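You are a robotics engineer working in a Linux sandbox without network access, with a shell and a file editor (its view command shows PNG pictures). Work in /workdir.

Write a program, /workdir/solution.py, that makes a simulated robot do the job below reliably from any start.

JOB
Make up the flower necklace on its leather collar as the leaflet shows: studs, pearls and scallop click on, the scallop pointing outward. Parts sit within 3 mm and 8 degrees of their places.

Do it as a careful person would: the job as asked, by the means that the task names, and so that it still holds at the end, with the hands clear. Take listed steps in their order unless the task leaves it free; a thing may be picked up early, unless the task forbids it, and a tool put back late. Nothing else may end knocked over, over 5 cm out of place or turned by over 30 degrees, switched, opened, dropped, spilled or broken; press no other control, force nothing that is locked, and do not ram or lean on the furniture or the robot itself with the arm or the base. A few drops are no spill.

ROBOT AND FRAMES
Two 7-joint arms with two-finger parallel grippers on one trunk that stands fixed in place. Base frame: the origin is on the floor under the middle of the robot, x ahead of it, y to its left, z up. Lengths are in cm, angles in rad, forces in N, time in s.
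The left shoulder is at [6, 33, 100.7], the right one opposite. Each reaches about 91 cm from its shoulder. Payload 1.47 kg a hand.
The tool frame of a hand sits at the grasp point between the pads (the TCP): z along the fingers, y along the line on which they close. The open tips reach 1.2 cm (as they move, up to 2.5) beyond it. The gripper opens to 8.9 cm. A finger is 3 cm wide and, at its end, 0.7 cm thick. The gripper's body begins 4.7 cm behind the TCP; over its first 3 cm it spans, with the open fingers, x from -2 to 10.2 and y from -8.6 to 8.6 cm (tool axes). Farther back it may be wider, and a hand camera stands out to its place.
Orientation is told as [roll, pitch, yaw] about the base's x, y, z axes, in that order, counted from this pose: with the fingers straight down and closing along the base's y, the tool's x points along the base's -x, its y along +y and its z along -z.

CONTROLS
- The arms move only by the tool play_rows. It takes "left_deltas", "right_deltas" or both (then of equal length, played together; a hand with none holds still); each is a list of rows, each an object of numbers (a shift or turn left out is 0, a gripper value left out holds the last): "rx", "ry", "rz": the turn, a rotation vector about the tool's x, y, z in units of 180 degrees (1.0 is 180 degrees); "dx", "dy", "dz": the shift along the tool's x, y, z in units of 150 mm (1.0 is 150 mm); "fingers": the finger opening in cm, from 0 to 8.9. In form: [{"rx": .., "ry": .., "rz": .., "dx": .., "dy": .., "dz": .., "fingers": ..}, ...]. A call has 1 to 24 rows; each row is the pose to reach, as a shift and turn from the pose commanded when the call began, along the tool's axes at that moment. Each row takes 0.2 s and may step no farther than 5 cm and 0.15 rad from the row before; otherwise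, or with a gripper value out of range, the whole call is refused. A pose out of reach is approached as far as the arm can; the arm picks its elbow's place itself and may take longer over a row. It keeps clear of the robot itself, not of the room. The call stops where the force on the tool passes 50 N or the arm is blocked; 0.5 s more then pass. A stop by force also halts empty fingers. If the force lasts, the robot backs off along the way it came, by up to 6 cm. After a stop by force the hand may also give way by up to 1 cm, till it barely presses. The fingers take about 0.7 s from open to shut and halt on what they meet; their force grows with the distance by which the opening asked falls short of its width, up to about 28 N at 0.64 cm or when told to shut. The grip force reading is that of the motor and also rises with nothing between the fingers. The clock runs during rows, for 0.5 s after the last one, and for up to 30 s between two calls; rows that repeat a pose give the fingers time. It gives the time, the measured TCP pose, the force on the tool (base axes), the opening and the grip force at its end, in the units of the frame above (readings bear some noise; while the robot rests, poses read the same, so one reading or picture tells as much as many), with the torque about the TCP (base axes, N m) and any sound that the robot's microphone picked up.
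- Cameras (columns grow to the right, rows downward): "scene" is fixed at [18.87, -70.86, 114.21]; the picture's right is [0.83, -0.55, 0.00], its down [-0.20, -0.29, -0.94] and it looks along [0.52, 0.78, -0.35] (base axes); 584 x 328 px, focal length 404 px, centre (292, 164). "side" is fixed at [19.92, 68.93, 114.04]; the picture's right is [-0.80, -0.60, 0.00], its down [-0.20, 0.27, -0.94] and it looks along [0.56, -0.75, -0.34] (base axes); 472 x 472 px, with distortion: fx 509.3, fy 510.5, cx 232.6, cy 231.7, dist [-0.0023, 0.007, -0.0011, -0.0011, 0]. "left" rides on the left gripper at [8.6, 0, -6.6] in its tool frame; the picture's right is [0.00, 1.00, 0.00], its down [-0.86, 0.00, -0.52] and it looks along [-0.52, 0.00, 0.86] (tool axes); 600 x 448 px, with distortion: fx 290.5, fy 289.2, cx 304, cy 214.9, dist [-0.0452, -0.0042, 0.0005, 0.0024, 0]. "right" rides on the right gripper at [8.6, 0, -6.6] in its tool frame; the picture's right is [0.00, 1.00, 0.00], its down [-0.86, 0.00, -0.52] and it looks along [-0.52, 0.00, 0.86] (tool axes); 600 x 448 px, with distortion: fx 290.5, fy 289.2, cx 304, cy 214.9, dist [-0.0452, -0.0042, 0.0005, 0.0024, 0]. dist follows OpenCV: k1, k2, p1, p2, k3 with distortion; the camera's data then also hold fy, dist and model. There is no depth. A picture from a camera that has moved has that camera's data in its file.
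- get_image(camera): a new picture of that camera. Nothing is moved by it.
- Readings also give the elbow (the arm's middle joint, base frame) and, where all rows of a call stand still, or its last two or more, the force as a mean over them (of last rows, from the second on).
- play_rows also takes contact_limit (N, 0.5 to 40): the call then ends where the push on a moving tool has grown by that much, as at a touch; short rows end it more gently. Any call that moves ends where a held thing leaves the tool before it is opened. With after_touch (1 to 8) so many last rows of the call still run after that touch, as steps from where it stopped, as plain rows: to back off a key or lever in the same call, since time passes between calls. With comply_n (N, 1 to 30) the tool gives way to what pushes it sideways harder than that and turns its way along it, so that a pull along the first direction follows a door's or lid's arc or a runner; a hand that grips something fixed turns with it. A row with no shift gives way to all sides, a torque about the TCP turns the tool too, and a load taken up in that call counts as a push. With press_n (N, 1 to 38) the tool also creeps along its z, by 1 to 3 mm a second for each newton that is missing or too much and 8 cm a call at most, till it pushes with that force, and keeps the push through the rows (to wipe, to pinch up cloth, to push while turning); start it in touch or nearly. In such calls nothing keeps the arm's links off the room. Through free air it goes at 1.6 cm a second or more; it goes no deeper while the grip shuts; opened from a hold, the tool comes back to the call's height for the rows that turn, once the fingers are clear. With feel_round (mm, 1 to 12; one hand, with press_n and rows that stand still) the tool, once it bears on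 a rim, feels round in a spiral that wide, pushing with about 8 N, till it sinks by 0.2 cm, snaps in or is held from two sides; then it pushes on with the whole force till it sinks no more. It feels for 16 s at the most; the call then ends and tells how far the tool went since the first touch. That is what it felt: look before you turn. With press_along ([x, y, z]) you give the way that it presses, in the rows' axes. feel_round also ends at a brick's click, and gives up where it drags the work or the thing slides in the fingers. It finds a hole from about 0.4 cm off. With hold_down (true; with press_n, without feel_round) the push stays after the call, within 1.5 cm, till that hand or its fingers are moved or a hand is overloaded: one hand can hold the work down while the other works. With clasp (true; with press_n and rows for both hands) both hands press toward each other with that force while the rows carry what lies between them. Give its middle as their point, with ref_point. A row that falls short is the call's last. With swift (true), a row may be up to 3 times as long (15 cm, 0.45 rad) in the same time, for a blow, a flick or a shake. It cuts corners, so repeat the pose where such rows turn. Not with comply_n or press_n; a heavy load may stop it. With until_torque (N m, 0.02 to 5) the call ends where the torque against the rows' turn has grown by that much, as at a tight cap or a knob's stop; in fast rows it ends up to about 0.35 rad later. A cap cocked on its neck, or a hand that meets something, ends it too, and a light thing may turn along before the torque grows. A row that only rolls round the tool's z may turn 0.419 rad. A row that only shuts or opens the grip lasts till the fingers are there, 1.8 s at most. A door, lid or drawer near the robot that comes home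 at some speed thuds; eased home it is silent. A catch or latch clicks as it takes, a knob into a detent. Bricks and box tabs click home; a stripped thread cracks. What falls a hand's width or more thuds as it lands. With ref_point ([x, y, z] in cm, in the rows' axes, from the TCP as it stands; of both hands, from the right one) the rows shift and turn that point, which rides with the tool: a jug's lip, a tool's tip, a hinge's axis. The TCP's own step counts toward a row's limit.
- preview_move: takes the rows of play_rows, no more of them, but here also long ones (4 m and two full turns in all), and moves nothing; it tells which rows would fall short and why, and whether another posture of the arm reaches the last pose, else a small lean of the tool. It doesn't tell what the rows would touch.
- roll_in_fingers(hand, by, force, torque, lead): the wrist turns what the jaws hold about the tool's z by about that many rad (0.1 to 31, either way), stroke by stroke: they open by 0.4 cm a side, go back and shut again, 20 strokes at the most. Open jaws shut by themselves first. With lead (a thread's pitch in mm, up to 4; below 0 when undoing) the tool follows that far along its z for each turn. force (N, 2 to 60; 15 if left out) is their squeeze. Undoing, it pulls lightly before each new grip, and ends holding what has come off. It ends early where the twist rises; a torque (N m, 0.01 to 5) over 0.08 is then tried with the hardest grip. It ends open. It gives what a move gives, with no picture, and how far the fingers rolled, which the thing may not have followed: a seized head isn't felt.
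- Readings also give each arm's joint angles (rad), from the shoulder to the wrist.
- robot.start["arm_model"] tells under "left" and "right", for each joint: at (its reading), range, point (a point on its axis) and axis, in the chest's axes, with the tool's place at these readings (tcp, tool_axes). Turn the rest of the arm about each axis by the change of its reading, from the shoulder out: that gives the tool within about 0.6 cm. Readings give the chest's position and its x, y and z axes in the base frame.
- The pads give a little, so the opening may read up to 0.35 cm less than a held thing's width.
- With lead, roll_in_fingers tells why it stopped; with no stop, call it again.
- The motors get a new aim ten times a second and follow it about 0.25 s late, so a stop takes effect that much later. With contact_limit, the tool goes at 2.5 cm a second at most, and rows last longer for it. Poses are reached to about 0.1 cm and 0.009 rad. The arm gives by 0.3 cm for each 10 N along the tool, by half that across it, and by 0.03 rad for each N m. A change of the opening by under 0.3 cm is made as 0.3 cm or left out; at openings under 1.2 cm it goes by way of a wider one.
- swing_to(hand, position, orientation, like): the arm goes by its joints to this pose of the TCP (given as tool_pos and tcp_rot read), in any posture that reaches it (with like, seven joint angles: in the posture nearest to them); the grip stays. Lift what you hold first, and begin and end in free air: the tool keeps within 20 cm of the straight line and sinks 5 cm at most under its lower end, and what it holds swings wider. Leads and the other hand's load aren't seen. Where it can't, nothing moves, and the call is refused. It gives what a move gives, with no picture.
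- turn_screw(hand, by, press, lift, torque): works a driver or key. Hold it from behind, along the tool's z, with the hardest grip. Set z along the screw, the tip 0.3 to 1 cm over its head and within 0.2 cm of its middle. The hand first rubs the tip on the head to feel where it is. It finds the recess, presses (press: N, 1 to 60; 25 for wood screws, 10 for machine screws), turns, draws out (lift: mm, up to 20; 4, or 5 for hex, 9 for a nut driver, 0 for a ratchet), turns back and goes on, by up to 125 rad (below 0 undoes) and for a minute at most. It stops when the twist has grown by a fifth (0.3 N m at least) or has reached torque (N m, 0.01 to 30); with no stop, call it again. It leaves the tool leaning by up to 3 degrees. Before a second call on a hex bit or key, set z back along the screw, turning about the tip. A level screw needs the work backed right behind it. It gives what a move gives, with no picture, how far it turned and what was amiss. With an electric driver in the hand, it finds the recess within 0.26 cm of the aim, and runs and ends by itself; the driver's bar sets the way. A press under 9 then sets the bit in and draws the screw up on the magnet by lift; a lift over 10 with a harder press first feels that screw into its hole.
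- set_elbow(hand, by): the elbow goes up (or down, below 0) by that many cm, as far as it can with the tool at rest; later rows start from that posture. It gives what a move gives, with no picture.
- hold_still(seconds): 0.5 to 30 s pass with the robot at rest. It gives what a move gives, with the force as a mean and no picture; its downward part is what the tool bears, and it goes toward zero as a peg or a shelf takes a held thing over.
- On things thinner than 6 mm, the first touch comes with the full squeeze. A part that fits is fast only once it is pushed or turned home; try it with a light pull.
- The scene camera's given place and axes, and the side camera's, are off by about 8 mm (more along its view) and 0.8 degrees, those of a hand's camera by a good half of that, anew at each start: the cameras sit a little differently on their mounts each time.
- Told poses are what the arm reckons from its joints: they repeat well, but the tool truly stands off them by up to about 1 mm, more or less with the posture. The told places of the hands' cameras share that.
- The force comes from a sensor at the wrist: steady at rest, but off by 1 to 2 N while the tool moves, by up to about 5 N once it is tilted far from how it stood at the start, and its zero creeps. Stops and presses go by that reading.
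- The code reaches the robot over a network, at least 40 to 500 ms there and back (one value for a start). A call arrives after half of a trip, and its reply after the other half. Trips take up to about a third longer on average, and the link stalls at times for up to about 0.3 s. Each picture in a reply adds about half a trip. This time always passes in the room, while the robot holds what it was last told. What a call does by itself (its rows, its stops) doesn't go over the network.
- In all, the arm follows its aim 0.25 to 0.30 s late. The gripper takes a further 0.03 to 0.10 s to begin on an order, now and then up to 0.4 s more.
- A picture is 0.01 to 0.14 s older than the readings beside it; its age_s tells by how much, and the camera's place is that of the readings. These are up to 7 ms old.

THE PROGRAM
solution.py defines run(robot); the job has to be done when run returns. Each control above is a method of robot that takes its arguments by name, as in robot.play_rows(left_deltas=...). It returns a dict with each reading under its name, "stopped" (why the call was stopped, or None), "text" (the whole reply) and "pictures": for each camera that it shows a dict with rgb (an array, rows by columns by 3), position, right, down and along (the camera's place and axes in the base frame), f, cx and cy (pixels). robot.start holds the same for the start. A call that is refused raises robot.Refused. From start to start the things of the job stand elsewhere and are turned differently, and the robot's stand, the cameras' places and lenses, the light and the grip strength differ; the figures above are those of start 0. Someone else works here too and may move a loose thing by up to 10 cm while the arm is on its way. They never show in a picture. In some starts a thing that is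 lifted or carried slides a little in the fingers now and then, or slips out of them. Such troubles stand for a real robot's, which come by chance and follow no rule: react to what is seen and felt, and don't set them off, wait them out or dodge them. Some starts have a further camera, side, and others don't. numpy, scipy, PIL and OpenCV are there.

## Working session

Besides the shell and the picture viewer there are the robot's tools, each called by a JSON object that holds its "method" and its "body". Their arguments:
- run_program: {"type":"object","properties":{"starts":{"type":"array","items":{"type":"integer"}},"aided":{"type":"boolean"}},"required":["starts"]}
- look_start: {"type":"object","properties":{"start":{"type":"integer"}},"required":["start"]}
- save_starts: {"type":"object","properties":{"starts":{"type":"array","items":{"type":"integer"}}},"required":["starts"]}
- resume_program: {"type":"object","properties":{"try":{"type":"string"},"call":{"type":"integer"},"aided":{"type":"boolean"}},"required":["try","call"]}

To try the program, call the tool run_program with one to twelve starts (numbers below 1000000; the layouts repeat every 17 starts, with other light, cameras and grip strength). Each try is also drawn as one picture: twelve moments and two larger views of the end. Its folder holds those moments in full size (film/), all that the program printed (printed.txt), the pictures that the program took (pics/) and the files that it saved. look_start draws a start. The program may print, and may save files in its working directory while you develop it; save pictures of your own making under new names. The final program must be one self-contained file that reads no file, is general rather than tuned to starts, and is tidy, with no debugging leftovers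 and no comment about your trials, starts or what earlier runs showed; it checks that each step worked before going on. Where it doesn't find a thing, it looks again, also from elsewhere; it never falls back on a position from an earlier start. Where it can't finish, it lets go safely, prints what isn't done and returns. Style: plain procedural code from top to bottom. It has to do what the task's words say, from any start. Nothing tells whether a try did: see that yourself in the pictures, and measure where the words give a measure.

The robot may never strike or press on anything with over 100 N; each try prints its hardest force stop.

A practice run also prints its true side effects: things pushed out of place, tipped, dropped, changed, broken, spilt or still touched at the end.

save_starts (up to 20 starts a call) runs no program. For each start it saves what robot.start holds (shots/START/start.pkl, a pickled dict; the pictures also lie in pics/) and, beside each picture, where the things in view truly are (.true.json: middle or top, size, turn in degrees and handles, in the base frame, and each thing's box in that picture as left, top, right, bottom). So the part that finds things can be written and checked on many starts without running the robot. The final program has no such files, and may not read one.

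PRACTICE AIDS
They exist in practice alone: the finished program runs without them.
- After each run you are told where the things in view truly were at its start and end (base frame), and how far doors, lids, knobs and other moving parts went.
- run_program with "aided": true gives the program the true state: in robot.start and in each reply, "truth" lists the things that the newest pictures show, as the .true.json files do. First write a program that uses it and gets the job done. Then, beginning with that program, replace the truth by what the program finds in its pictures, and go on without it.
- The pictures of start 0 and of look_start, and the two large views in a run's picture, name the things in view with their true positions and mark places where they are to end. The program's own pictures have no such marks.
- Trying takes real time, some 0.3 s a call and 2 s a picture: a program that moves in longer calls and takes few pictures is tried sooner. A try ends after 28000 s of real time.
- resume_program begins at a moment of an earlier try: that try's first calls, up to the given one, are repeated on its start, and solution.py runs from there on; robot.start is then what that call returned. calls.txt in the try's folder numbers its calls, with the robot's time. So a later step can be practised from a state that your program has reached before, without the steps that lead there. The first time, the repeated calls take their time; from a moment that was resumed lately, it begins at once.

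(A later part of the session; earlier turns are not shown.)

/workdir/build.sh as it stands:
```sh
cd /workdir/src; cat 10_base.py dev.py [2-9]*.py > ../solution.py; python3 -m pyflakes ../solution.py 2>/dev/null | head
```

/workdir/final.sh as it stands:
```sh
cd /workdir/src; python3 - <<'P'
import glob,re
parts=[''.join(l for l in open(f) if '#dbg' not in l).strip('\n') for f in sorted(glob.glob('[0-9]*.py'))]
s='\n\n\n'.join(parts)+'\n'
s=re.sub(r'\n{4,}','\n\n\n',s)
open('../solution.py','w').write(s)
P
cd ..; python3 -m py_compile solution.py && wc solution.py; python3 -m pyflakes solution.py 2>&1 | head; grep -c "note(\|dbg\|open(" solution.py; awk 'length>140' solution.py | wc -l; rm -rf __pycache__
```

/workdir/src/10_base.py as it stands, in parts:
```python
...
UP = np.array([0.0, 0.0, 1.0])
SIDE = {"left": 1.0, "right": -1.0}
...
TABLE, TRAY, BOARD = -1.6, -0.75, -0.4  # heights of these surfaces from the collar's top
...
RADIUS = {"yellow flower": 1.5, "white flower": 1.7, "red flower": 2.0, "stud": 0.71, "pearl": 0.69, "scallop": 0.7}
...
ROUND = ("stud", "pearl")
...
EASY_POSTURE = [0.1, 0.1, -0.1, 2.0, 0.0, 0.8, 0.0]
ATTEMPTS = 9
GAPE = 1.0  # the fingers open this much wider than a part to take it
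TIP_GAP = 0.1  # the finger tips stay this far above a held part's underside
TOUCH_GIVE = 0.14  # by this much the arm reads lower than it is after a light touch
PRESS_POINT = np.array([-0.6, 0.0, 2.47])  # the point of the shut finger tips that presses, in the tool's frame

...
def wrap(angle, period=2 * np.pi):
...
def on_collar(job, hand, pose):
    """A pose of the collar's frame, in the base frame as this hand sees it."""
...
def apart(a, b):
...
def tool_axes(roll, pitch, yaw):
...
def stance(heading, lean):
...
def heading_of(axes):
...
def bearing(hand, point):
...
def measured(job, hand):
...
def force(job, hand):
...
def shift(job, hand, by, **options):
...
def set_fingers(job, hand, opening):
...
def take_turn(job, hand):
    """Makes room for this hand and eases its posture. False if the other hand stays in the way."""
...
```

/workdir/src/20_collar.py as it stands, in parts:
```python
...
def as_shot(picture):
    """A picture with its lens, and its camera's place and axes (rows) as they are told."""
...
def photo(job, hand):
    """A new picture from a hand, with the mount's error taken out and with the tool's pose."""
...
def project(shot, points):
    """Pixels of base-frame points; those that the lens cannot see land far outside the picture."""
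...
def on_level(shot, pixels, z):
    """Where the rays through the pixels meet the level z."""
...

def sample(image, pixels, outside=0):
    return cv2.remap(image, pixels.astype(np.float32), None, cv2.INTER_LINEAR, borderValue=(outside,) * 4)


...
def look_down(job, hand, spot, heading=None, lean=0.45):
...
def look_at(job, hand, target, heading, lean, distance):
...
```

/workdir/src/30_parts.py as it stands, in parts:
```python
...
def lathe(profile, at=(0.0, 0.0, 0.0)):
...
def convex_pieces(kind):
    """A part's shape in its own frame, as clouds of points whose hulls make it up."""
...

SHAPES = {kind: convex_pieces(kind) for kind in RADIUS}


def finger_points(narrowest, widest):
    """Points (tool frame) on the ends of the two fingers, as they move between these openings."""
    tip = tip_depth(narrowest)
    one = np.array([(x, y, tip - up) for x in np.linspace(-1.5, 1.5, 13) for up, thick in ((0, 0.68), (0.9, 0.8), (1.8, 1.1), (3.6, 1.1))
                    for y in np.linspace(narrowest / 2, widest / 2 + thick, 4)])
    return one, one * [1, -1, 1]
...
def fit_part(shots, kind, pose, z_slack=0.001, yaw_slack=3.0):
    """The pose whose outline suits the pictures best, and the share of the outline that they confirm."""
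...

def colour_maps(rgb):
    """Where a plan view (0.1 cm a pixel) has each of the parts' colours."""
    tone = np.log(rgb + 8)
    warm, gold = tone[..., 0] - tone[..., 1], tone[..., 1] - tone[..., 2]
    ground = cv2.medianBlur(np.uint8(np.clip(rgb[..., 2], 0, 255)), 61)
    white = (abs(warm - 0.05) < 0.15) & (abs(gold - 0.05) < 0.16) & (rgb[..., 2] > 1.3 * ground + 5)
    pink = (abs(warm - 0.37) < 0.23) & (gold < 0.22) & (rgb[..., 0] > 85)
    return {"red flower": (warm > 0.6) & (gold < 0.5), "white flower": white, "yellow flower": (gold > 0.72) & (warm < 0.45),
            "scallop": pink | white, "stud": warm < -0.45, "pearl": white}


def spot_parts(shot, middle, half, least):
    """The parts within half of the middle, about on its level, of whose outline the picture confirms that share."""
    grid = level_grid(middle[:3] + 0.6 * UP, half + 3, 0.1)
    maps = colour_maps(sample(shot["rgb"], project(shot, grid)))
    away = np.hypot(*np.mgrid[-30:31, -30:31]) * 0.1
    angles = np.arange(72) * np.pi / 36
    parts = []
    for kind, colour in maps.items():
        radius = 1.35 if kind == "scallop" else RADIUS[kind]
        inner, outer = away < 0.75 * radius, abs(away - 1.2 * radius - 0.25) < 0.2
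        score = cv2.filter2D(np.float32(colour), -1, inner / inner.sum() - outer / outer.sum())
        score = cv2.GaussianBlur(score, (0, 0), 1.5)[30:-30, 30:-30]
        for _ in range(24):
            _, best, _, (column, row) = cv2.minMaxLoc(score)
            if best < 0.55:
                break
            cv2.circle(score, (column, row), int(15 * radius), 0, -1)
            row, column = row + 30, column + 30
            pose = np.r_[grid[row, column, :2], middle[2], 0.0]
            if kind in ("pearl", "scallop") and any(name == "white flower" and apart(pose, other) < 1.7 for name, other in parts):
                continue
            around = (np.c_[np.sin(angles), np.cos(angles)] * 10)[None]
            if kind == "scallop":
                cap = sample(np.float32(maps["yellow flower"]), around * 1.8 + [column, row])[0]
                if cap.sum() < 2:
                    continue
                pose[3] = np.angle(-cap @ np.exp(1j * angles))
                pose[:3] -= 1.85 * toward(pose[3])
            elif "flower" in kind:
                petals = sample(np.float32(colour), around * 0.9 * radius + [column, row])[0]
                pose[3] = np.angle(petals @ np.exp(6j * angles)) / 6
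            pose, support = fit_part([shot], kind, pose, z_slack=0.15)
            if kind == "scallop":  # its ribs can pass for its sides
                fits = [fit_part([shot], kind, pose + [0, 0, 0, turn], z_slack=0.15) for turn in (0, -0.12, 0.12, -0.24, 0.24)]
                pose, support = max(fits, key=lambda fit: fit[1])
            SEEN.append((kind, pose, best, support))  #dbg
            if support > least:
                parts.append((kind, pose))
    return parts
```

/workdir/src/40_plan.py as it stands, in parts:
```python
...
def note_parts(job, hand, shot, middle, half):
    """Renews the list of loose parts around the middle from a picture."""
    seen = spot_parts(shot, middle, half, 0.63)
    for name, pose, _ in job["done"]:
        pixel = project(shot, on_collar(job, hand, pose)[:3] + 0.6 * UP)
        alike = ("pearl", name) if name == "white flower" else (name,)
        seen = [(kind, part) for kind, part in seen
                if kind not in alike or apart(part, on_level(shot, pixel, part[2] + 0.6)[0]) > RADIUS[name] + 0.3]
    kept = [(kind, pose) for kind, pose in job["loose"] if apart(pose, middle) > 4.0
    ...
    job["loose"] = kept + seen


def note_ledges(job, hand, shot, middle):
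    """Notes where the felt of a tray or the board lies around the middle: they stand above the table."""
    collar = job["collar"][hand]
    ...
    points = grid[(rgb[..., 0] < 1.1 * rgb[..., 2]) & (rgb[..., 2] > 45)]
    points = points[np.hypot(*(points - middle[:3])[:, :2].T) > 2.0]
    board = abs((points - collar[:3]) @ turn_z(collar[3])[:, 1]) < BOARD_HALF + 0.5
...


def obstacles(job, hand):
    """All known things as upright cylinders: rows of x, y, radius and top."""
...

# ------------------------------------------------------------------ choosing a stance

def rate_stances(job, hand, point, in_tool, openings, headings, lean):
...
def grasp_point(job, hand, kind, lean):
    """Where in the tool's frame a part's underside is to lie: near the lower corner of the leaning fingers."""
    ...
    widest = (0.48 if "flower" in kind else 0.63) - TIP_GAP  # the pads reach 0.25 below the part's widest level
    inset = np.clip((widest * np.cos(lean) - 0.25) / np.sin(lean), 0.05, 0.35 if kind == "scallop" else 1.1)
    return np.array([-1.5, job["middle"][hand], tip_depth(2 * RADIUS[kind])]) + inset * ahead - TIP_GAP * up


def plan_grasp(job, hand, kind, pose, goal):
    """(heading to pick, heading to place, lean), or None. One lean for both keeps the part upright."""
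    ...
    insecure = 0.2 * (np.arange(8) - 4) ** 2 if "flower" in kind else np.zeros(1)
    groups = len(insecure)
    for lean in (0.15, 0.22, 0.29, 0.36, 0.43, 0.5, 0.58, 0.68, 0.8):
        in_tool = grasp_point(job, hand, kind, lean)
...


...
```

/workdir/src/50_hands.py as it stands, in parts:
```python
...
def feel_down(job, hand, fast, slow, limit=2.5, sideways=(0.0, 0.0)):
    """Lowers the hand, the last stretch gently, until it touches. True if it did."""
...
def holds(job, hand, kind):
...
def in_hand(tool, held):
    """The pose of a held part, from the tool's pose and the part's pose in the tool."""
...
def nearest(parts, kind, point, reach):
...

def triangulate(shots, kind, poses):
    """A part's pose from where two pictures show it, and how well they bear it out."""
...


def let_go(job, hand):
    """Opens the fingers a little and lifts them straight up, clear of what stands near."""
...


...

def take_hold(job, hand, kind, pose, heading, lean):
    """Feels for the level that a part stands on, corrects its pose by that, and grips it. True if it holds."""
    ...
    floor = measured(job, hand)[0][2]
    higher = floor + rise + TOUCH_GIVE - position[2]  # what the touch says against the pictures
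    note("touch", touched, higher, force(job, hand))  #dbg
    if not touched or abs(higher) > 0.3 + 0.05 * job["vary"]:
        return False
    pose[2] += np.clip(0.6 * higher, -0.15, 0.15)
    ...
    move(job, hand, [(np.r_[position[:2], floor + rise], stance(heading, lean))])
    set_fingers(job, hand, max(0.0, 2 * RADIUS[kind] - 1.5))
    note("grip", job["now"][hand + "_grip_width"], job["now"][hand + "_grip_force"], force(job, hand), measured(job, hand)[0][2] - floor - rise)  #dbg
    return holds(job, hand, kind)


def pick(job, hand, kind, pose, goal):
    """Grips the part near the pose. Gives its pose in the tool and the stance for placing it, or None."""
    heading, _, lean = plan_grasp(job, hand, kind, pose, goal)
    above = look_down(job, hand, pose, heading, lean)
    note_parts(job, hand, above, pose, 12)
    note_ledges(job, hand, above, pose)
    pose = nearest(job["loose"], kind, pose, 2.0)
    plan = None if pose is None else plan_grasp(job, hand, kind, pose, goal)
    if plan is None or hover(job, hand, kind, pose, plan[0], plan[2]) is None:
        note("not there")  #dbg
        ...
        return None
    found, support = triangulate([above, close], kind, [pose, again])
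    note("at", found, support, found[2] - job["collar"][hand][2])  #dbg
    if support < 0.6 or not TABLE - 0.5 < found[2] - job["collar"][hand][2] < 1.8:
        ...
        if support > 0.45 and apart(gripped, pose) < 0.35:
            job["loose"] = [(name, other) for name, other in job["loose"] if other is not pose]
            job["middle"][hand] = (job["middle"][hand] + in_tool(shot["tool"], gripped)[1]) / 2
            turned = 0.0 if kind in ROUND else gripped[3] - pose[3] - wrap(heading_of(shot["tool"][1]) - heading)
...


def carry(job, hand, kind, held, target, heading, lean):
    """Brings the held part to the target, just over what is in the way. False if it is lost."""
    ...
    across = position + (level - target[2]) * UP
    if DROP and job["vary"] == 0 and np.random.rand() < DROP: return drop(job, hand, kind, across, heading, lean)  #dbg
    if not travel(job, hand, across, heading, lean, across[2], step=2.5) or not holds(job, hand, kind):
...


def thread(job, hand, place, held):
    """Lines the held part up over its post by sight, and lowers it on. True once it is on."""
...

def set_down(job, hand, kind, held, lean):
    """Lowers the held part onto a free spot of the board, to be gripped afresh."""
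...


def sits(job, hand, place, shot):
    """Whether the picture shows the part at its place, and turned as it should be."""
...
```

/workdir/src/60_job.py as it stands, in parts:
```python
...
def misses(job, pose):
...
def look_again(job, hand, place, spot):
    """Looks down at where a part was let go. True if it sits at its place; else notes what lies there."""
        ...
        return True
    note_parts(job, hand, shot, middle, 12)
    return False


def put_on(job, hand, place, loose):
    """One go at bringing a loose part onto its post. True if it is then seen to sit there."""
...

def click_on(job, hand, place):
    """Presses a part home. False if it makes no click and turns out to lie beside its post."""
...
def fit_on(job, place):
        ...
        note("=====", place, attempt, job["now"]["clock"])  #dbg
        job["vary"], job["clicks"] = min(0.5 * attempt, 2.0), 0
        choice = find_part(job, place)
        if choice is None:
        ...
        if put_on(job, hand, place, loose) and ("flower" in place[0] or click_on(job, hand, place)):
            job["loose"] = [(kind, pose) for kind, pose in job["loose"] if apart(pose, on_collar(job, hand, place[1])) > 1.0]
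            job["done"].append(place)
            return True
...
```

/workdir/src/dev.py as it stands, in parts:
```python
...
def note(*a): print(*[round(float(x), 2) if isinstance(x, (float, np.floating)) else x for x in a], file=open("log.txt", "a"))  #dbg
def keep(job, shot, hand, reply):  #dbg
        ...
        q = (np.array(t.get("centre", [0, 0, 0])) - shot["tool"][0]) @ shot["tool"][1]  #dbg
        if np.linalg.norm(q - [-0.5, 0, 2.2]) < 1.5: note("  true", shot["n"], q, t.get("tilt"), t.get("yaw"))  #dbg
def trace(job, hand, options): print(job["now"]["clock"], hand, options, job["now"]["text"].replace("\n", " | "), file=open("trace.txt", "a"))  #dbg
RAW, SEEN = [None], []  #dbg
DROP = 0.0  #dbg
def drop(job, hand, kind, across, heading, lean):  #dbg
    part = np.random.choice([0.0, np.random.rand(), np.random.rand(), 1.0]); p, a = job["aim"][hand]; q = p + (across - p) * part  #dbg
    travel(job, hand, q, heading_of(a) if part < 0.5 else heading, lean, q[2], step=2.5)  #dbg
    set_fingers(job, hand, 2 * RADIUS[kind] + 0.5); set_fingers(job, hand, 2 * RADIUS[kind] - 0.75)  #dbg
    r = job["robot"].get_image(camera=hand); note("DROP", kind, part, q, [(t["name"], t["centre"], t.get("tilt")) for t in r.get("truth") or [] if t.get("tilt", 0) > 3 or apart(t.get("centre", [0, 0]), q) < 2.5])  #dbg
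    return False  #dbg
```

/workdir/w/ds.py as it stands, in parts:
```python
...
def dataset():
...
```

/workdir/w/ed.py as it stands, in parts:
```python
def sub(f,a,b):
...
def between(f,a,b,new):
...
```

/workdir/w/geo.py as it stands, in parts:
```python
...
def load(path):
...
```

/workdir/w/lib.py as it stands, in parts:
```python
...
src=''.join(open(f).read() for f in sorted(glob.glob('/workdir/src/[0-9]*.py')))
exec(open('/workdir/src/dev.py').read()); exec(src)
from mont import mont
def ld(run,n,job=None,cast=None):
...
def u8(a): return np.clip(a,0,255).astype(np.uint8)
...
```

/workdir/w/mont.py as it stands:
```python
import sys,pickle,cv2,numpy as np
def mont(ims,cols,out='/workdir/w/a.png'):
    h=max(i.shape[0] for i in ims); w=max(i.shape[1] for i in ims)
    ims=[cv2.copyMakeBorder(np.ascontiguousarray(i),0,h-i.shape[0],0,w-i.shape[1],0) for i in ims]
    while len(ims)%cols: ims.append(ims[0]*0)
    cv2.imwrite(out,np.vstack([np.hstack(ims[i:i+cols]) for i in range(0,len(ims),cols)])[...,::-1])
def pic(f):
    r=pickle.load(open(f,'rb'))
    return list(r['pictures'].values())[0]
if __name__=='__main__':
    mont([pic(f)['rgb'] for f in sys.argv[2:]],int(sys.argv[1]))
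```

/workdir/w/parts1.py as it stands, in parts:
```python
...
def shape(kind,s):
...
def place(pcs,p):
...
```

```bash
cd /workdir/w; cat > ax3.py <<'E'
from ds import *
res={}
for run,job,k,c,tilt,yaw,n in sorted(dataset(),key=lambda d:(d[2],d[4])):
    if tilt<5: continue
    row=[]
    for j in (0,1,3,5):
        sh=ld(run,n+j,job); SEEN.clear(); mid=np.r_[c[:2],job['collar']['left'][2]+BOARD]
        p=project(sh,c)
        if not(10<p[0]<590 and 10<p[1]<330): row.append('   --    '); continue
        spot_parts(sh,mid,3,0)
        z=[(b,s) for kk,q,b,s in SEEN if kk==k and apart(q,c)<1.5]
        row.append('%.2f/%.2f'%z[0] if z else '  MISS   ')
    if 'MISS' in ''.join(row) or any(float(r[5:])<0.63 for r in row if '/' in r): print(run[-2:],n,k,tilt,*row)
E
python3 ax3.py
```

```text
33 56 pearl 74 0.92/0.90 0.91/0.98 0.93/0.69 0.91/0.59
28 46 pearl 78 0.91/0.92 0.89/0.89 0.86/0.69 0.88/0.56
29 46 pearl 78 0.90/0.90 0.89/0.93 0.90/0.66 0.89/0.54
32 66 pearl 78 0.89/0.62 0.91/0.93 0.88/0.42 0.89/0.65
34 32 pearl 78 0.93/0.57 0.92/0.54 0.94/0.68 0.94/0.67
34 62 pearl 78 0.91/0.96 0.89/0.98 0.82/0.62 0.89/0.63
34 72 pearl 78 0.91/0.92 0.89/0.95 0.87/0.62 0.90/0.65
30 42 pearl 103 0.92/1.00 0.91/0.89 0.87/0.60 0.90/0.75
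30 32 pearl 120 0.88/0.90 0.87/0.87 0.87/0.60 0.74/0.79
30 52 pearl 135 0.82/0.85 0.81/0.85 0.68/0.58 0.87/0.62
32 36 pearl 135 0.72/0.76 0.78/0.94   MISS    0.83/0.67
34 52 pearl 135 0.81/0.92 0.77/0.87 0.87/0.70 0.67/0.40
35 62 pearl 135    --     0.79/0.96 0.68/0.67 0.71/0.53
28 36 pearl 157 0.56/0.86 0.65/0.89   MISS    0.71/0.69
29 22 pearl 157 0.73/0.88 0.66/0.87 0.58/0.53 0.75/0.85
33 22 pearl 157 0.71/0.89 0.61/0.84 0.60/0.46 0.73/0.85
30 150 red flower 24 0.97/0.40 0.97/0.53 0.96/0.43 0.79/0.31
28 74 stud 90 0.61/0.20 0.64/0.19 0.65/0.11 0.68/0.58
28 85 stud 90 0.84/0.69 0.75/0.64 0.75/0.61 0.79/0.57
28 95 stud 90   MISS    0.72/0.54 0.79/0.36 0.58/0.40
30 86 stud 90 0.84/0.78 0.82/0.90 0.85/0.79 0.74/0.47
30 106 stud 90 0.86/0.54 0.82/0.27 0.74/0.59 0.81/0.27
30 116 stud 90 0.69/0.62 0.80/0.61 0.77/0.52 0.79/0.31
30 126 stud 90 0.69/0.21 0.65/0.65   MISS    0.87/0.43
31 74 stud 90 0.65/0.65 0.78/0.60 0.79/0.27 0.77/0.58
32 94 stud 90 0.77/0.56 0.67/0.21 0.87/0.61   MISS   
32 114 stud 90 0.87/0.65 0.73/0.63 0.89/0.67   MISS   
33 104 stud 90 0.78/0.60 0.70/0.69 0.90/0.49   MISS   
34 94 stud 90 0.93/0.67 0.75/0.59 0.60/0.15 0.88/0.52
34 104 stud 90 0.61/0.71 0.67/0.67   MISS    0.87/0.47
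35 100 stud 90 0.59/0.65 0.76/0.59 0.62/0.17 0.82/0.57
35 110 stud 90 0.69/0.52 0.66/0.57 0.83/0.45   MISS   
30 96 stud 111 0.74/0.50   MISS    0.82/0.45 0.71/0.69
32 80 stud 146 0.76/0.48 0.82/0.56 0.67/0.39 0.76/0.40
32 104 stud 146 0.88/0.49 0.77/0.48 0.81/0.42 0.56/0.14
33 91 stud 146 0.86/0.53 0.78/0.48 0.63/0.68 0.84/0.38
35 86 stud 146 0.63/0.68 0.72/0.43   MISS    0.84/0.39
31 94 stud 168   MISS      MISS    0.89/0.48 0.94/0.72
34 114 yellow flower 21 0.98/0.83 0.97/0.53 0.78/0.46 0.96/0.36
```

```bash
cd /workdir/w; python3 - <<'E'
import cv2,glob,numpy as np
fs=sorted(glob.glob('/workdir/runs/023_start3102/film/*')); print([f[-20:] for f in fs])
a=cv2.imread('/workdir/start0/pics/000_side.png'); b=cv2.imread('/workdir/start0/pics/000_scene.png'); c=cv2.imread(fs[8]); print(c.shape)
h=560; r=lambda i:cv2.resize(i,(int(i.shape[1]*h/i.shape[0]),h),interpolation=cv2.INTER_CUBIC)
cv2.imwrite('a.png',np.hstack([r(a),r(c)]))
E
```

```text
['t3102/film/00_0s.png', '3102/film/01_37s.png', '3102/film/02_77s.png', '102/film/03_117s.png', '102/film/04_168s.png', '102/film/05_243s.png', '102/film/06_340s.png', '102/film/07_473s.png', '102/film/08_655s.png', '102/film/09_768s.png', '102/film/10_899s.png', '02/film/11_1003s.png']
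(400, 640, 3)
```

View /workdir/w/a.png

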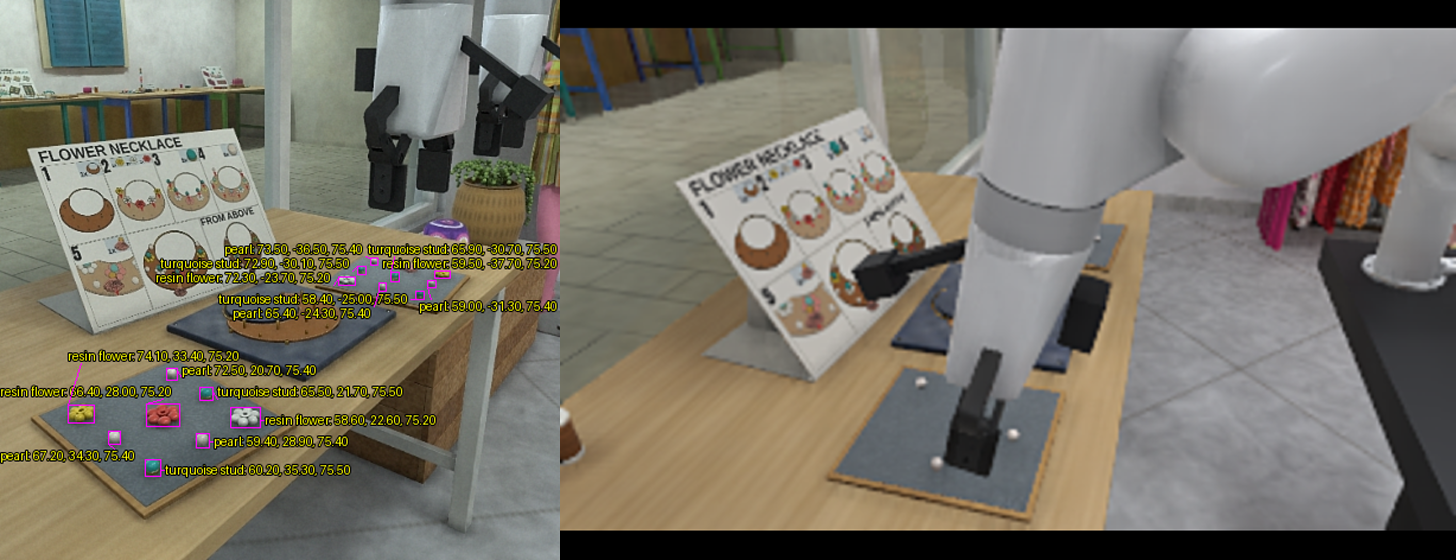

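```bash
cd /workdir/w; python3 - <<'E'
from lib import *
s=pickle.load(open('/workdir/shots/0/start.pkl','rb')) if os.path.exists('/workdir/shots/0/start.pkl') else None
sh=as_shot(s['pictures']['side']); tcp=np.array(s['left_tool_pos']); ax=tool_axes(*s['left_tcp_rot'])
im=cv2.resize(u8(sh['rgb'])[0:200,270:470],None,fx=4,fy=4,interpolation=cv2.INTER_CUBIC)
def P(q): return tuple(((project(sh,tcp+ax@np.array(q,float))+.5-(270,0))*4).astype(int).tolist())
for y in (2,-2):
  for x in range(-7,0):
    for z in range(-14,-5): 
        if y==2: cv2.circle(im,P((x,y,z)),2,(255,0,0) if (x,z)!=(-5,-10) else (0,255,0),-1)
for x in (-1.5,1.5): cv2.circle(im,P((x,5.1,1.28)),3,(255,255,0),-1)
cv2.imwrite('a.png',im[...,::-1])
run='023_start3102'
for px in ((423,290),(395,330),(250,440),(130,470)): print(on_level(sh,[px],74.0))
E
```

```text
[[ 40.98 -15.48  74.  ]]
[[40.17  0.59 74.  ]]
[[44.72 32.33 74.  ]]
[[52.06 42.95 74.  ]]
```

View /workdir/w/a.png

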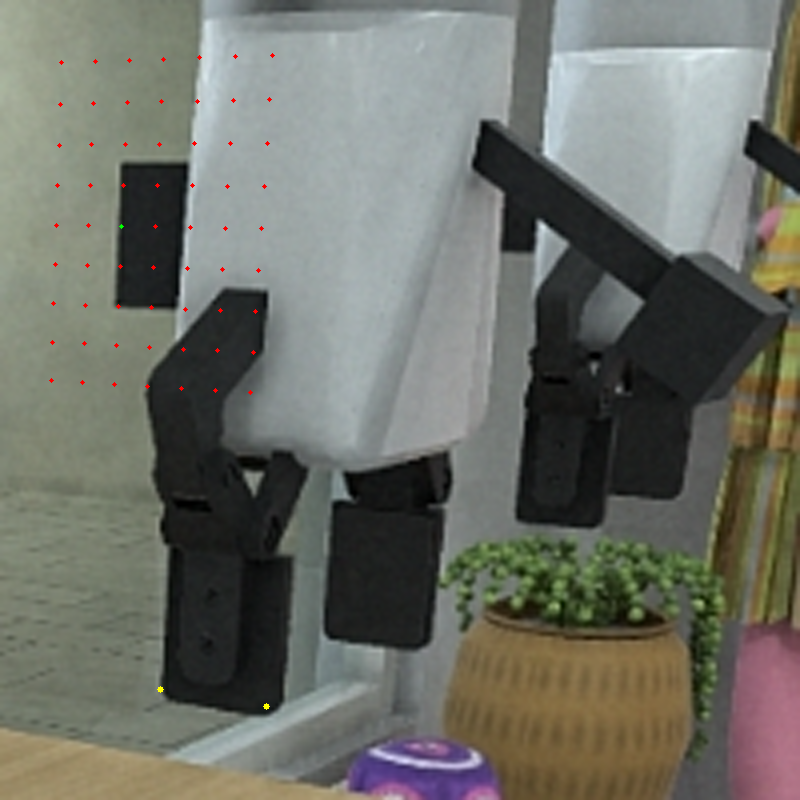

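```bash
cd /workdir/w; cp -r ../src src_v1; python3 - <<'E'
from ed import *
sub('10_base.py','ATTEMPTS = 9\n','ATTEMPTS = 16\n')
sub('10_base.py','PRESS_POINT =','''LOW_LEAN, BACK_LEAN = 1.15, -0.25  # the hand's farthest leans that keep its body and camera off the table
PRESS_POINT =''')
sub('20_collar.py','''def sample(image''','''def crossing(shots, points):
    """The point nearest to the lines from each shot's camera through its point."""
    rays = [point - shot["place"] for shot, point in zip(shots, points)]
    across = [np.eye(3) - np.outer(ray, ray) / (ray @ ray) for ray in rays]
    return np.linalg.solve(sum(across), sum(part @ shot["place"] for part, shot in zip(across, shots)))


def sample(image''')
between('50_hands.py','def triangulate','def let_go','')
sub('50_hands.py','''    found, support = triangulate([above, close], kind, [pose, again])
''','''    found = crossing([above, close], [pose[:3] + 0.6 * UP, again[:3] + 0.6 * UP]) - 0.6 * UP
    found, support = fit_part([above, close], kind, np.r_[found, pose[3]], z_slack=1.0)
''')
sub('30_parts.py','''SHAPES = {kind: convex_pieces(kind) for kind in RADIUS}
''','''SHAPES = {kind: convex_pieces(kind) for kind in RADIUS}
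# A round part in slices from its underside up, each with 1 if it has the part's colour: its hole and a stud's band have not.
SLICES = {"pearl": [(0, lathe([(0.26, 0.0)])), (1, SHAPES["pearl"][0])],
          "stud": [(0, lathe([(0.26, 0.0)])), (1, lathe([(0.62, 0.0), (0.65, 0.1)])),
                   (0, lathe([(0.71, 0.1), (0.71, 0.44)])), (1, SHAPES["stud"][0])]}
# How a round part can rest, upright first: its tilt, and the way that its top points.
RESTS = [(0.0, 0.0)] + [(tilt, yaw) for tilt in np.radians([77, 90, 107, 135, 160]) for yaw in np.arange(24) * np.pi / 12]
''')
sub('30_parts.py','''def colour_maps(rgb):''','''def fine_detail(image):
    return cv2.GaussianBlur(image, (0, 0), 1.5) - cv2.GaussianBlur(image, (0, 0), 3.0)


def likeness(shot, kind, pose):
    """For each of RESTS: how well a drawing of it matches the picture near the pose, and where the part's middle then shows."""
    middle = pose[:3] + 0.65 * UP
    pixel = project(shot, middle)
    rgb = cv2.resize(cv2.getRectSubPix(shot["rgb"], (66, 66), pixel), None, fx=3, fy=3, interpolation=cv2.INTER_CUBIC)
    seen = fine_detail(rgb[..., 2] if kind == "pearl" else np.maximum(rgb[..., 1] - rgb[..., 0], 0))
    matches = []
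    for rest in RESTS:
        axes, drawing = Rotation.from_euler("yz", rest).as_matrix(), np.zeros((120, 120), np.float32)
        for shade, points in SLICES[kind][::1 if (shot["place"] - middle) @ axes[:, 2] > 0 else -1]:
            corners = (project(shot, middle + (points - 0.65 * UP) @ axes.T) - pixel) * 3 + 60
            cv2.fillConvexPoly(drawing, cv2.convexHull(np.int32(corners)), shade)
        drawing = fine_detail(cv2.GaussianBlur(drawing, (0, 0), 2.0))
        _, score, _, corner = cv2.minMaxLoc(cv2.matchTemplate(seen, drawing, cv2.TM_CCOEFF_NORMED))
        matches.append((score, *on_level(shot, pixel + np.array(corner) / 3 - 13, middle[2])[0]))
    return np.array(matches)


def colour_maps(rgb):''')
sub('30_parts.py','''def spot_parts(shot, middle, half, least):
    """The parts within half of the middle, about on its level, of whose outline the picture confirms that share."""''',
'''def spot_parts(shot, middle, half, least, stray=None):
    """The parts within half of the middle, about on its level, of whose outline the picture confirms that share.
    For the kind that has gone astray, and may lean or lie on its side, a poorer likeness will do."""''')
sub('30_parts.py','''            if best < 0.55:
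''','''            if best < (0.55 if kind != stray else 0.35 if kind == "stud" else 0.45):
''')
sub('30_parts.py','''            pose, support = fit_part([shot], kind, pose, z_slack=0.15)
            if kind == "scallop":  # its ribs can pass for its sides
                fits = [fit_part([shot], kind, pose + [0, 0, 0, turn], z_slack=0.15) for turn in (0, -0.12, 0.12, -0.24, 0.24)]
                pose, support = max(fits, key=lambda fit: fit[1])
            SEEN.append((kind, pose, best, support))  #dbg
            if support > least:
                parts.append((kind, pose))
''','''            fitted, support = fit_part([shot], kind, pose, z_slack=0.15)
            if kind == "scallop":  # its ribs can pass for its sides
                fits = [fit_part([shot], kind, fitted + [0, 0, 0, turn], z_slack=0.15) for turn in (0, -0.12, 0.12, -0.24, 0.24)]
                fitted, support = max(fits, key=lambda fit: fit[1])
            SEEN.append((kind, fitted, best, support))  #dbg
            if support > least:
                parts.append((kind, fitted))
            elif kind == stray and (kind == "stud" or support > 0.3):
                parts.append((kind, pose))
''')
sub('40_plan.py','spot_parts(shot, middle, half, 0.63)','spot_parts(shot, middle, half, 0.63, job["stray"])')
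sub('40_plan.py','''def note_ledges(job, hand, shot, middle):
    """Notes where the felt of a tray or the board lies around the middle: they stand above the table."""''','''def note_ledges(job, hand, shot, kind, middle):
    """Notes where the felt of a tray or the board lies around a part: they stand above the table."""''')
sub('40_plan.py','[:, :2].T) > 2.0]','[:, :2].T) > RADIUS[kind] + 0.35]')
sub('40_plan.py','''    inset = np.clip((widest * np.cos(lean) - 0.25) / np.sin(lean), 0.05, 0.35 if kind == "scallop" else 1.1)''','''    inset = min((widest * np.cos(lean) - 0.25) / np.sin(lean), 0.35 if kind == "scallop" else 1.1)''')
sub('40_plan.py','def plan_grasp(job, hand, kind, pose, goal):','def plan_grasp(job, hand, kind, pose, goal, tipped=False):')
sub('40_plan.py','''    groups = len(insecure)
''','''    if tipped:  # each heading is a group of its own; the pads best meet the part's sides or ends
        insecure = abs(np.sin(2 * turns))
    groups = len(insecure)
''')
sub('40_plan.py','''# ------------------------------------------------------------------ choosing a stance
''','''def free_spot(job, hand):
    """The roomiest of some spots on the board's near corners."""
    things = obstacles(job, hand)
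    things = things[things[:, 3] > job["collar"][hand][2] + BOARD + 0.1]
    spots = [on_collar(job, hand, (x, y * SIDE[hand], BOARD, 0))[:3] for x, y in ((-9.7, 10), (-10.3, 7.5), (-7.5, 10.8), (-9.7, -10))]
    return max(spots, key=lambda spot: min(2.5, (np.hypot(*(things[:, :2] - spot[:2]).T) - things[:, 2]).min()))


# ------------------------------------------------------------------ choosing a stance
''')
sub('50_hands.py','def take_hold(job, hand, kind, pose, heading, lean):','def take_hold(job, hand, kind, pose, heading, lean, slack=0.35):')
sub('50_hands.py','''    higher = floor + rise + TOUCH_GIVE - position[2]  # what the touch says against the pictures
    note("touch", touched, higher, force(job, hand))  #dbg
    if not touched or abs(higher) > 0.3 + 0.05 * job["vary"]:
''','''    higher = floor + rise + TOUCH_GIVE - position[2] if touched else -0.5  # what the touch says against the pictures
    note("touch", touched, higher, force(job, hand))  #dbg
    if abs(higher) > slack:
''')
sub('50_hands.py','''def pick(job, hand, kind, pose, goal):
    """Grips the part near the pose. Gives its pose in the tool and the stance for placing it, or None."""
    heading, _, lean = plan_grasp(job, hand, kind, pose, goal)
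    above = look_down(job, hand, pose, heading, lean)
    note_parts(job, hand, above, pose, 12)
    note_ledges(job, hand, above, pose)
    pose = nearest(job["loose"], kind, pose, 2.0)
    plan = None if pose is None else plan_grasp(job, hand, kind, pose, goal)
    if plan''','''def pick(job, hand, kind, pose, goal, above):
    """Grips the upright part that the picture shows at the pose. Gives its pose in the tool and the stance for placing it, or None."""
    plan = plan_grasp(job, hand, kind, pose, goal)
    if plan''')
sub('50_hands.py','''            job["loose"] = [(name, other) for name, other in job["loose"] if other is not pose]
''','''            forget(job, pose)
''')
sub('40_plan.py','''def note_ledges(''','''def forget(job, spot):
    job["loose"] = [(kind, pose) for kind, pose in job["loose"] if apart(pose, spot) > 1.0]


def note_ledges(''')
sub('60_job.py','''            job["loose"] = [(kind, pose) for kind, pose in job["loose"] if apart(pose, on_collar(job, hand, place[1])) > 1.0]
''','''            forget(job, on_collar(job, hand, place[1]))
''')
between('50_hands.py','def set_down','def sits','''def set_down(job, hand, kind, held, heading, lean):
    """Lowers the held part onto a free spot of the board, to be gripped afresh."""
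    spot = free_spot(job, hand)
    carry(job, hand, kind, held, spot + 1.0 * UP, heading, lean)
    if holds(job, hand, kind):
        feel_down(job, hand, min(in_hand(job["aim"][hand], held)[2] - spot[2] - 1.0, 4.0), 2.4)


def tilt_of(job, hand, kind, pose, above):
    """How far a stud or pearl is tipped over. If it is, its pose is set right, with the yaw toward its top."""
    matches = [likeness(above, kind, pose)]
    note("upright", matches[0][0, 0], matches[0][1:, 0].max())  #dbg
    if matches[0][0, 0] > matches[0][1:, 0].max() + 0.03:
        return 0.0
    shots = [above] + [look_at(job, hand, pose[:3], bearing(hand, pose) + twist, 0.1, 17) for twist in (-1.3, 1.3)]
    matches = np.array(matches + [likeness(shot, kind, pose) for shot in shots[1:]])
    best = matches[:, :, 0].sum(axis=0).argmax()
    note("rests", np.degrees(RESTS[best]), matches[:, best, 0], crossing(shots, matches[:, best, 1:]))  #dbg
    if best == 0 or matches[:, best, 0].mean() < 0.35:
        return 0.0
    pose[:] = np.r_[crossing(shots, matches[:, best, 1:]) - 0.67 * UP, RESTS[best][1]]
    return RESTS[best][0]


def put_aside(job, hand, kind, pose, tilt):
    """Moves a part that lies badly to a free spot of the board, a tipped one with its top toward the arm.
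    If it lies so already, the hand takes it from low behind and rises over it, which stands it up."""
    forget(job, pose)
    spot = free_spot(job, hand)
    inward = bearing(hand, spot) + np.pi
    if tilt and apart(pose, spot) < 2.0 and abs(wrap(pose[3] - inward)) < 0.5:
        heading, put_heading, lean, put_lean = pose[3] + np.pi, pose[3] + np.pi, LOW_LEAN, max(LOW_LEAN - tilt, BACK_LEAN)
    else:
        heading, put_heading, lean = plan_grasp(job, hand, kind, pose, np.r_[spot, inward], tilt > 0) or (inward - np.pi, inward - np.pi, 0.5)
        put_lean = lean
    note("ASIDE", kind, pose, wrap(np.array([heading, put_heading])), lean, put_lean)  #dbg
    if take_hold(job, hand, kind, pose, heading, lean, slack=0.55 if tilt else 0.9):
        held = grasp_point(job, hand, kind, lean) + 0.67 * UP @ (stance(0.0, lean) - stance(0.0, put_lean))
        set_down(job, hand, kind, np.r_[held, 0.0], put_heading, put_lean)
    let_go(job, hand)
    spot = np.r_[job["aim"][hand][0][:2], spot[2]]
    note_parts(job, hand, look_down(job, hand, spot), spot, 12)


''')
between('60_job.py','def put_on','def click_on','''def fetch(job, hand, kind, loose, goal):
    """Looks at a loose part and picks it up, as pick does. One that lies badly is only put aside."""
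    heading, _, lean = plan_grasp(job, hand, kind, loose, goal)
    above = look_down(job, hand, loose, heading, lean)
    note_parts(job, hand, above, loose, 12)
    pose = nearest(job["loose"], kind, loose, 2.0)
    if pose is None:
        note("not there")  #dbg
        return None
    note_ledges(job, hand, above, kind, pose)
    tilt = tilt_of(job, hand, kind, pose, above) if kind in ROUND else 0.0
    if not tilt and (kind in ROUND or misses(job, pose) < 2):
        return pick(job, hand, kind, pose, goal, above)
    job["stray"] = kind
    put_aside(job, hand, kind, pose, tilt)
    return None


def put_on(job, hand, place, loose):
    """One go at bringing a loose part onto its post. True if it is then seen to sit there."""
    kind, pose, post_top = place
    grasp = fetch(job, hand, kind, loose, on_collar(job, hand, pose)) if take_turn(job, hand) else None
    if grasp is None:
        job["missed"].append(loose.copy())
        return False
    held, heading, lean = grasp
    over_post = on_collar(job, hand, (pose[0], pose[1], post_top + 0.45, 0))[:3]
    threaded = carry(job, hand, kind, held, over_post, heading, lean) and thread(job, hand, place, held)
    if not threaded: note("TROUBLE", holds(job, hand, kind), job["now"]["stopped"], job["now"]["text"].split("chest axes")[-1][60:])  #dbg
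    if not threaded and holds(job, hand, kind):
        set_down(job, hand, kind, held, heading_of(job["aim"][hand][1]), lean)
    spot = in_hand(job["aim"][hand], held)
    let_go(job, hand)
    return threaded and sits(job, hand, place, photo(job, hand)) or look_again(job, hand, place, spot)


''')
sub('60_job.py','''    note_parts(job, hand, shot, middle, 12)
    return False''','''    job["stray"] = place[0]
    note_parts(job, hand, shot, middle, 12)
    return False''')
sub('60_job.py','''        job["vary"], job["clicks"] = min(0.5 * attempt, 2.0), 0
''','''        job["vary"], job["clicks"], job["stray"] = min(0.5 * attempt, 2.0), 0, place[0] if attempt else None
''')
sub('60_job.py','''           "eye":''','''           "stray": None,  # the kind of part that may have fallen
           "eye":''')
sub('50_hands.py','''    set_fingers(job, hand, max(0.0, 2 * RADIUS[kind] - 1.5))
''','''    set_fingers(job, hand, max(0.0, 2 * RADIUS[kind] - 1.5))
''')
s=open('/workdir/src/dev.py').read()
i=s.index('def drop(')
open('/workdir/src/dev.py','w').write(s[:i]+'''def drop(job, hand, kind, across, heading, lean):  #dbg
    rng = np.random.default_rng(); p, a = job["aim"][hand]; way = across - p; d = np.linalg.norm(way); way /= d  #dbg
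    speed = rng.choice([0.6, 1.5, 2.5]); far = min(1.0, rng.uniform(0.1, 1.15)) * d  #dbg
    shift(job, hand, way * max(0.0, far - 3 * speed), step=2.5); p, a = job["aim"][hand]  #dbg
    rows = [dict(zip(("dx", "dy", "dz"), map(float, a.T @ way * speed * (k + 1) / 15)), **({"fingers": 2 * RADIUS[kind] + 0.35} if k >= 1 else {})) for k in range(4)]  #dbg
    job["now"] = job["robot"].play_rows(**{hand + "_deltas": rows}); job["aim"][hand] = measured(job, hand)  #dbg
    set_fingers(job, hand, max(0.0, 2 * RADIUS[kind] - 1.5)); note("DROP", kind, speed, p + way * 3 * speed)  #dbg
    return False  #dbg
''')
sub('dev.py','''        if np.linalg.norm(q - [-0.5''','''        if t.get("tilt", 0) > 5: note("  tipped", shot["n"], t["name"], t["centre"], t["tilt"], t["yaw"])  #dbg
        if np.linalg.norm(q - [-0.5''')
sub('50_hands.py','if DROP and job["vary"] == 0 and np','if DROP and job["vary"] == 0 and job["stray"] is None and np')
E
cat > t_ax.py <<'E'
from ds import *
rng=np.random.default_rng(0); out=[]
import time
for run,job,k,c,tilt,yaw,n in sorted(dataset(),key=lambda d:(d[2],d[4])):
    if k not in ROUND: continue
    shots=[ld(run,n+j,job) for j in (1,2,4)]; mid=np.r_[c[:2],job['collar']['left'][2]+BOARD]
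    p=nearest(spot_parts(shots[0],mid,4,0.63,k),k,c,2)
    if p is None: print(run,n,k,tilt,'MISS'); continue
    t=time.time(); M=np.array([likeness(s,k,p) for s in shots]); b=M[:,:,0].sum(0).argmax()
    e=crossing(shots,M[:,b,1:])-c
    if abs(np.degrees(RESTS[b][0])-tilt)>16 or abs(e).max()>0.22 or M[:,b,0].mean()<0.5: print(run[-2:],n,k,tilt,np.degrees(RESTS[b]),M[:,b,0],e,p[:3]+0.65*UP-c)
    out.append(e)
print(np.mean(out,0),np.std(out,0),time.time()-t)
E
python3 t_ax.py
```

```text
33 56 pearl 74 [0. 0.] [0.69 0.39 0.25] [-0.2   0.08  0.12] [-0.2   0.07  1.26]
34 42 pearl 74 [0. 0.] [0.69 0.21 0.32] [0.01 0.01 0.15] [-0.01  0.02  1.28]
28 26 pearl 78 [0. 0.] [0.8  0.61 0.55] [ 0.   -0.05  0.17] [ 0.01 -0.08  0.64]
28 46 pearl 78 [0. 0.] [0.63 0.1  0.43] [-0.43  0.34  1.25] [-0.16 -0.07  1.3 ]
29 36 pearl 78 [0. 0.] [0.72 0.23 0.18] [-0.04 -0.02  0.29] [-0.03 -0.05  1.3 ]
29 46 pearl 78 [0. 0.] [0.72 0.4  0.2 ] [ 0.02 -0.01  0.19] [ 0.05 -0.01  1.28]
31 60 pearl 78 [0. 0.] [0.72 0.48 0.52] [-0.07  0.04  0.06] [-0.07  0.01  1.26]
32 66 pearl 78 [0. 0.] [0.72 0.41 0.21] [0.01 0.03 0.07] [0.   0.02 1.18]
34 62 pearl 78 [0. 0.] [0.71 0.26 0.25] [-0.03 -0.    0.08] [-0.03 -0.02  1.2 ]
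34 72 pearl 78 [0. 0.] [0.64 0.32 0.16] [-0.09  0.03  0.1 ] [-0.08  0.01  1.22]
30 22 pearl 103 [0. 0.] [0.75 0.62 0.7 ] [0.   0.08 0.13] [-0.    0.09  0.62]
30 42 pearl 103 [0. 0.] [0.63 0.49 0.44] [-0.03  0.04  0.12] [-0.02  0.03  1.27]
30 72 pearl 103 [0. 0.] [0.73 0.67 0.45] [0.03 0.01 0.05] [-0.01  0.03  0.61]
30 32 pearl 120 [0. 0.] [0.55 0.32 0.39] [-0.07  0.13  0.12] [-0.07  0.12  1.27]
28 56 pearl 135 [135. 270.] [0.53 0.12 0.49] [-0.32  0.11  0.61] [-0.04  0.05  1.29]
30 52 pearl 135 [0. 0.] [0.54 0.21 0.42] [0.04 0.   0.24] [0.06 0.03 1.34]
32 36 pearl 135 [135. 105.] [0.54 0.59 0.19] [-0.01  0.01  0.11] [ 0.   -0.04  1.25]
34 52 pearl 135 [135.  60.] [0.53 0.54 0.14] [-0.06  0.02  0.16] [-0.06 -0.05  1.26]
35 22 pearl 135 [160.  75.] [0.65 0.13 0.32] [0.16 0.3  1.29] [ 0.05 -0.13  1.21]
35 32 pearl 135 [160.  75.] [0.61 0.14 0.29] [-0.03 -0.2   0.2 ] [ 0.01 -0.17  1.24]
35 42 pearl 135 [135.  45.] [0.59 0.42 0.36] [-0.01 -0.11  0.12] [-0.02 -0.14  1.22]
35 62 pearl 135 [135. 345.] [0.59 0.12 0.62] [0.07 0.04 0.21] [0.07 0.08 1.24]
28 36 pearl 157 [160.  75.] [0.6  0.44 0.24] [-0.03 -0.24  0.11] [-0.02 -0.25  1.22]
33 22 pearl 157 [160. 180.] [0.58 0.4  0.49] [-0.11  0.07  0.08] [-0.03  0.05  1.17]
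29 78 stud 0 [107. 285.] [0.3  0.48 0.54] [ 0.05 -0.03  0.34] [ 0.1  -0.    1.26]
29 88 stud 0 [107.  60.] [0.36 0.53 0.58] [-0.02 -0.01  0.37] [-0.01 -0.07  1.11]
28 74 stud 90 [107. 270.] [0.46 0.49 0.34] [-0.08 -0.1   0.26] [-0.1  -0.2   1.29]
28 85 stud 90 [90. 75.] [0.61 0.67 0.69] [-0.04 -0.22  0.13] [-0.06 -0.21 -0.28]
28 95 stud 90 [107.  45.] [0.41 0.31 0.39] [-0.02 -0.13  0.41] [-0.   -0.    1.29]
30 126 stud 90 [107. 225.] [0.49 0.29 0.36] [0.11 0.15 0.11] [0.07 0.13 1.23]
32 94 stud 90 [ 90. 345.] [0.43 0.32 0.45] [ 0.03 -0.11  0.05] [ 0.1  -0.1   1.21]
33 81 stud 90 [107. 225.] [0.53 0.48 0.5 ] [ 0.07  0.11 -0.27] [-0.    0.05  1.22]
33 104 stud 90 [107.  45.] [0.43 0.18 0.4 ] [-0.03  0.17  0.65] [-0.16 -0.06  1.23]
34 104 stud 90 [107. 225.] [0.48 0.41 0.19] [0.11 0.15 0.07] [0.06 0.1  1.19]
35 110 stud 90 [107. 330.] [0.47 0.33 0.22] [ 0.07 -0.09  0.25] [ 0.1  -0.1   1.16]
30 96 stud 111 [107.  15.] [0.36 0.28 0.36] [-0.01  0.09  0.22] [0.2  0.1  1.27]
32 104 stud 146 [135. 105.] [0.62 0.49 0.2 ] [-0.12 -0.25  0.95] [-0.   -0.3   1.21]
33 91 stud 146 [135.  45.] [0.62 0.52 0.25] [-0.21 -0.19  0.9 ] [-0.3  -0.2   1.22]
35 86 stud 146 [135.  45.] [0.53 0.51 0.18] [ 0.18 -0.39  0.83] [-0.   -0.3   1.16]
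[-0.02 -0.    0.19] [0.1  0.12 0.29] 0.6341128349304199
```

```bash
cd /workdir/src; ls -la; wc -l *; cat build.sh final.sh
```

```text
total 88
drwxr-xr-x 2 agent agent  4096 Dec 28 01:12 .
drwxr-xr-x 8 agent agent  4096 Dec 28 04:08 ..
-rw-r--r-- 1 agent agent 11068 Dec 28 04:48 10_base.py
-rw-r--r-- 1 agent agent 13923 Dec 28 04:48 20_collar.py
-rw-r--r-- 1 agent agent 10558 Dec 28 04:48 30_parts.py
-rw-r--r-- 1 agent agent  6918 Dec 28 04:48 40_plan.py
-rw-r--r-- 1 agent agent 13934 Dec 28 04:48 50_hands.py
-rw-r--r-- 1 agent agent  8951 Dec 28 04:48 60_job.py
-rw-r--r-- 1 agent agent  1983 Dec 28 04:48 dev.py
  237 10_base.py
  271 20_collar.py
  181 30_parts.py
  121 40_plan.py
  262 50_hands.py
  205 60_job.py
   24 dev.py
 1301 totalcat: build.sh: No such file or directory
cat: final.sh: No such file or directory
```

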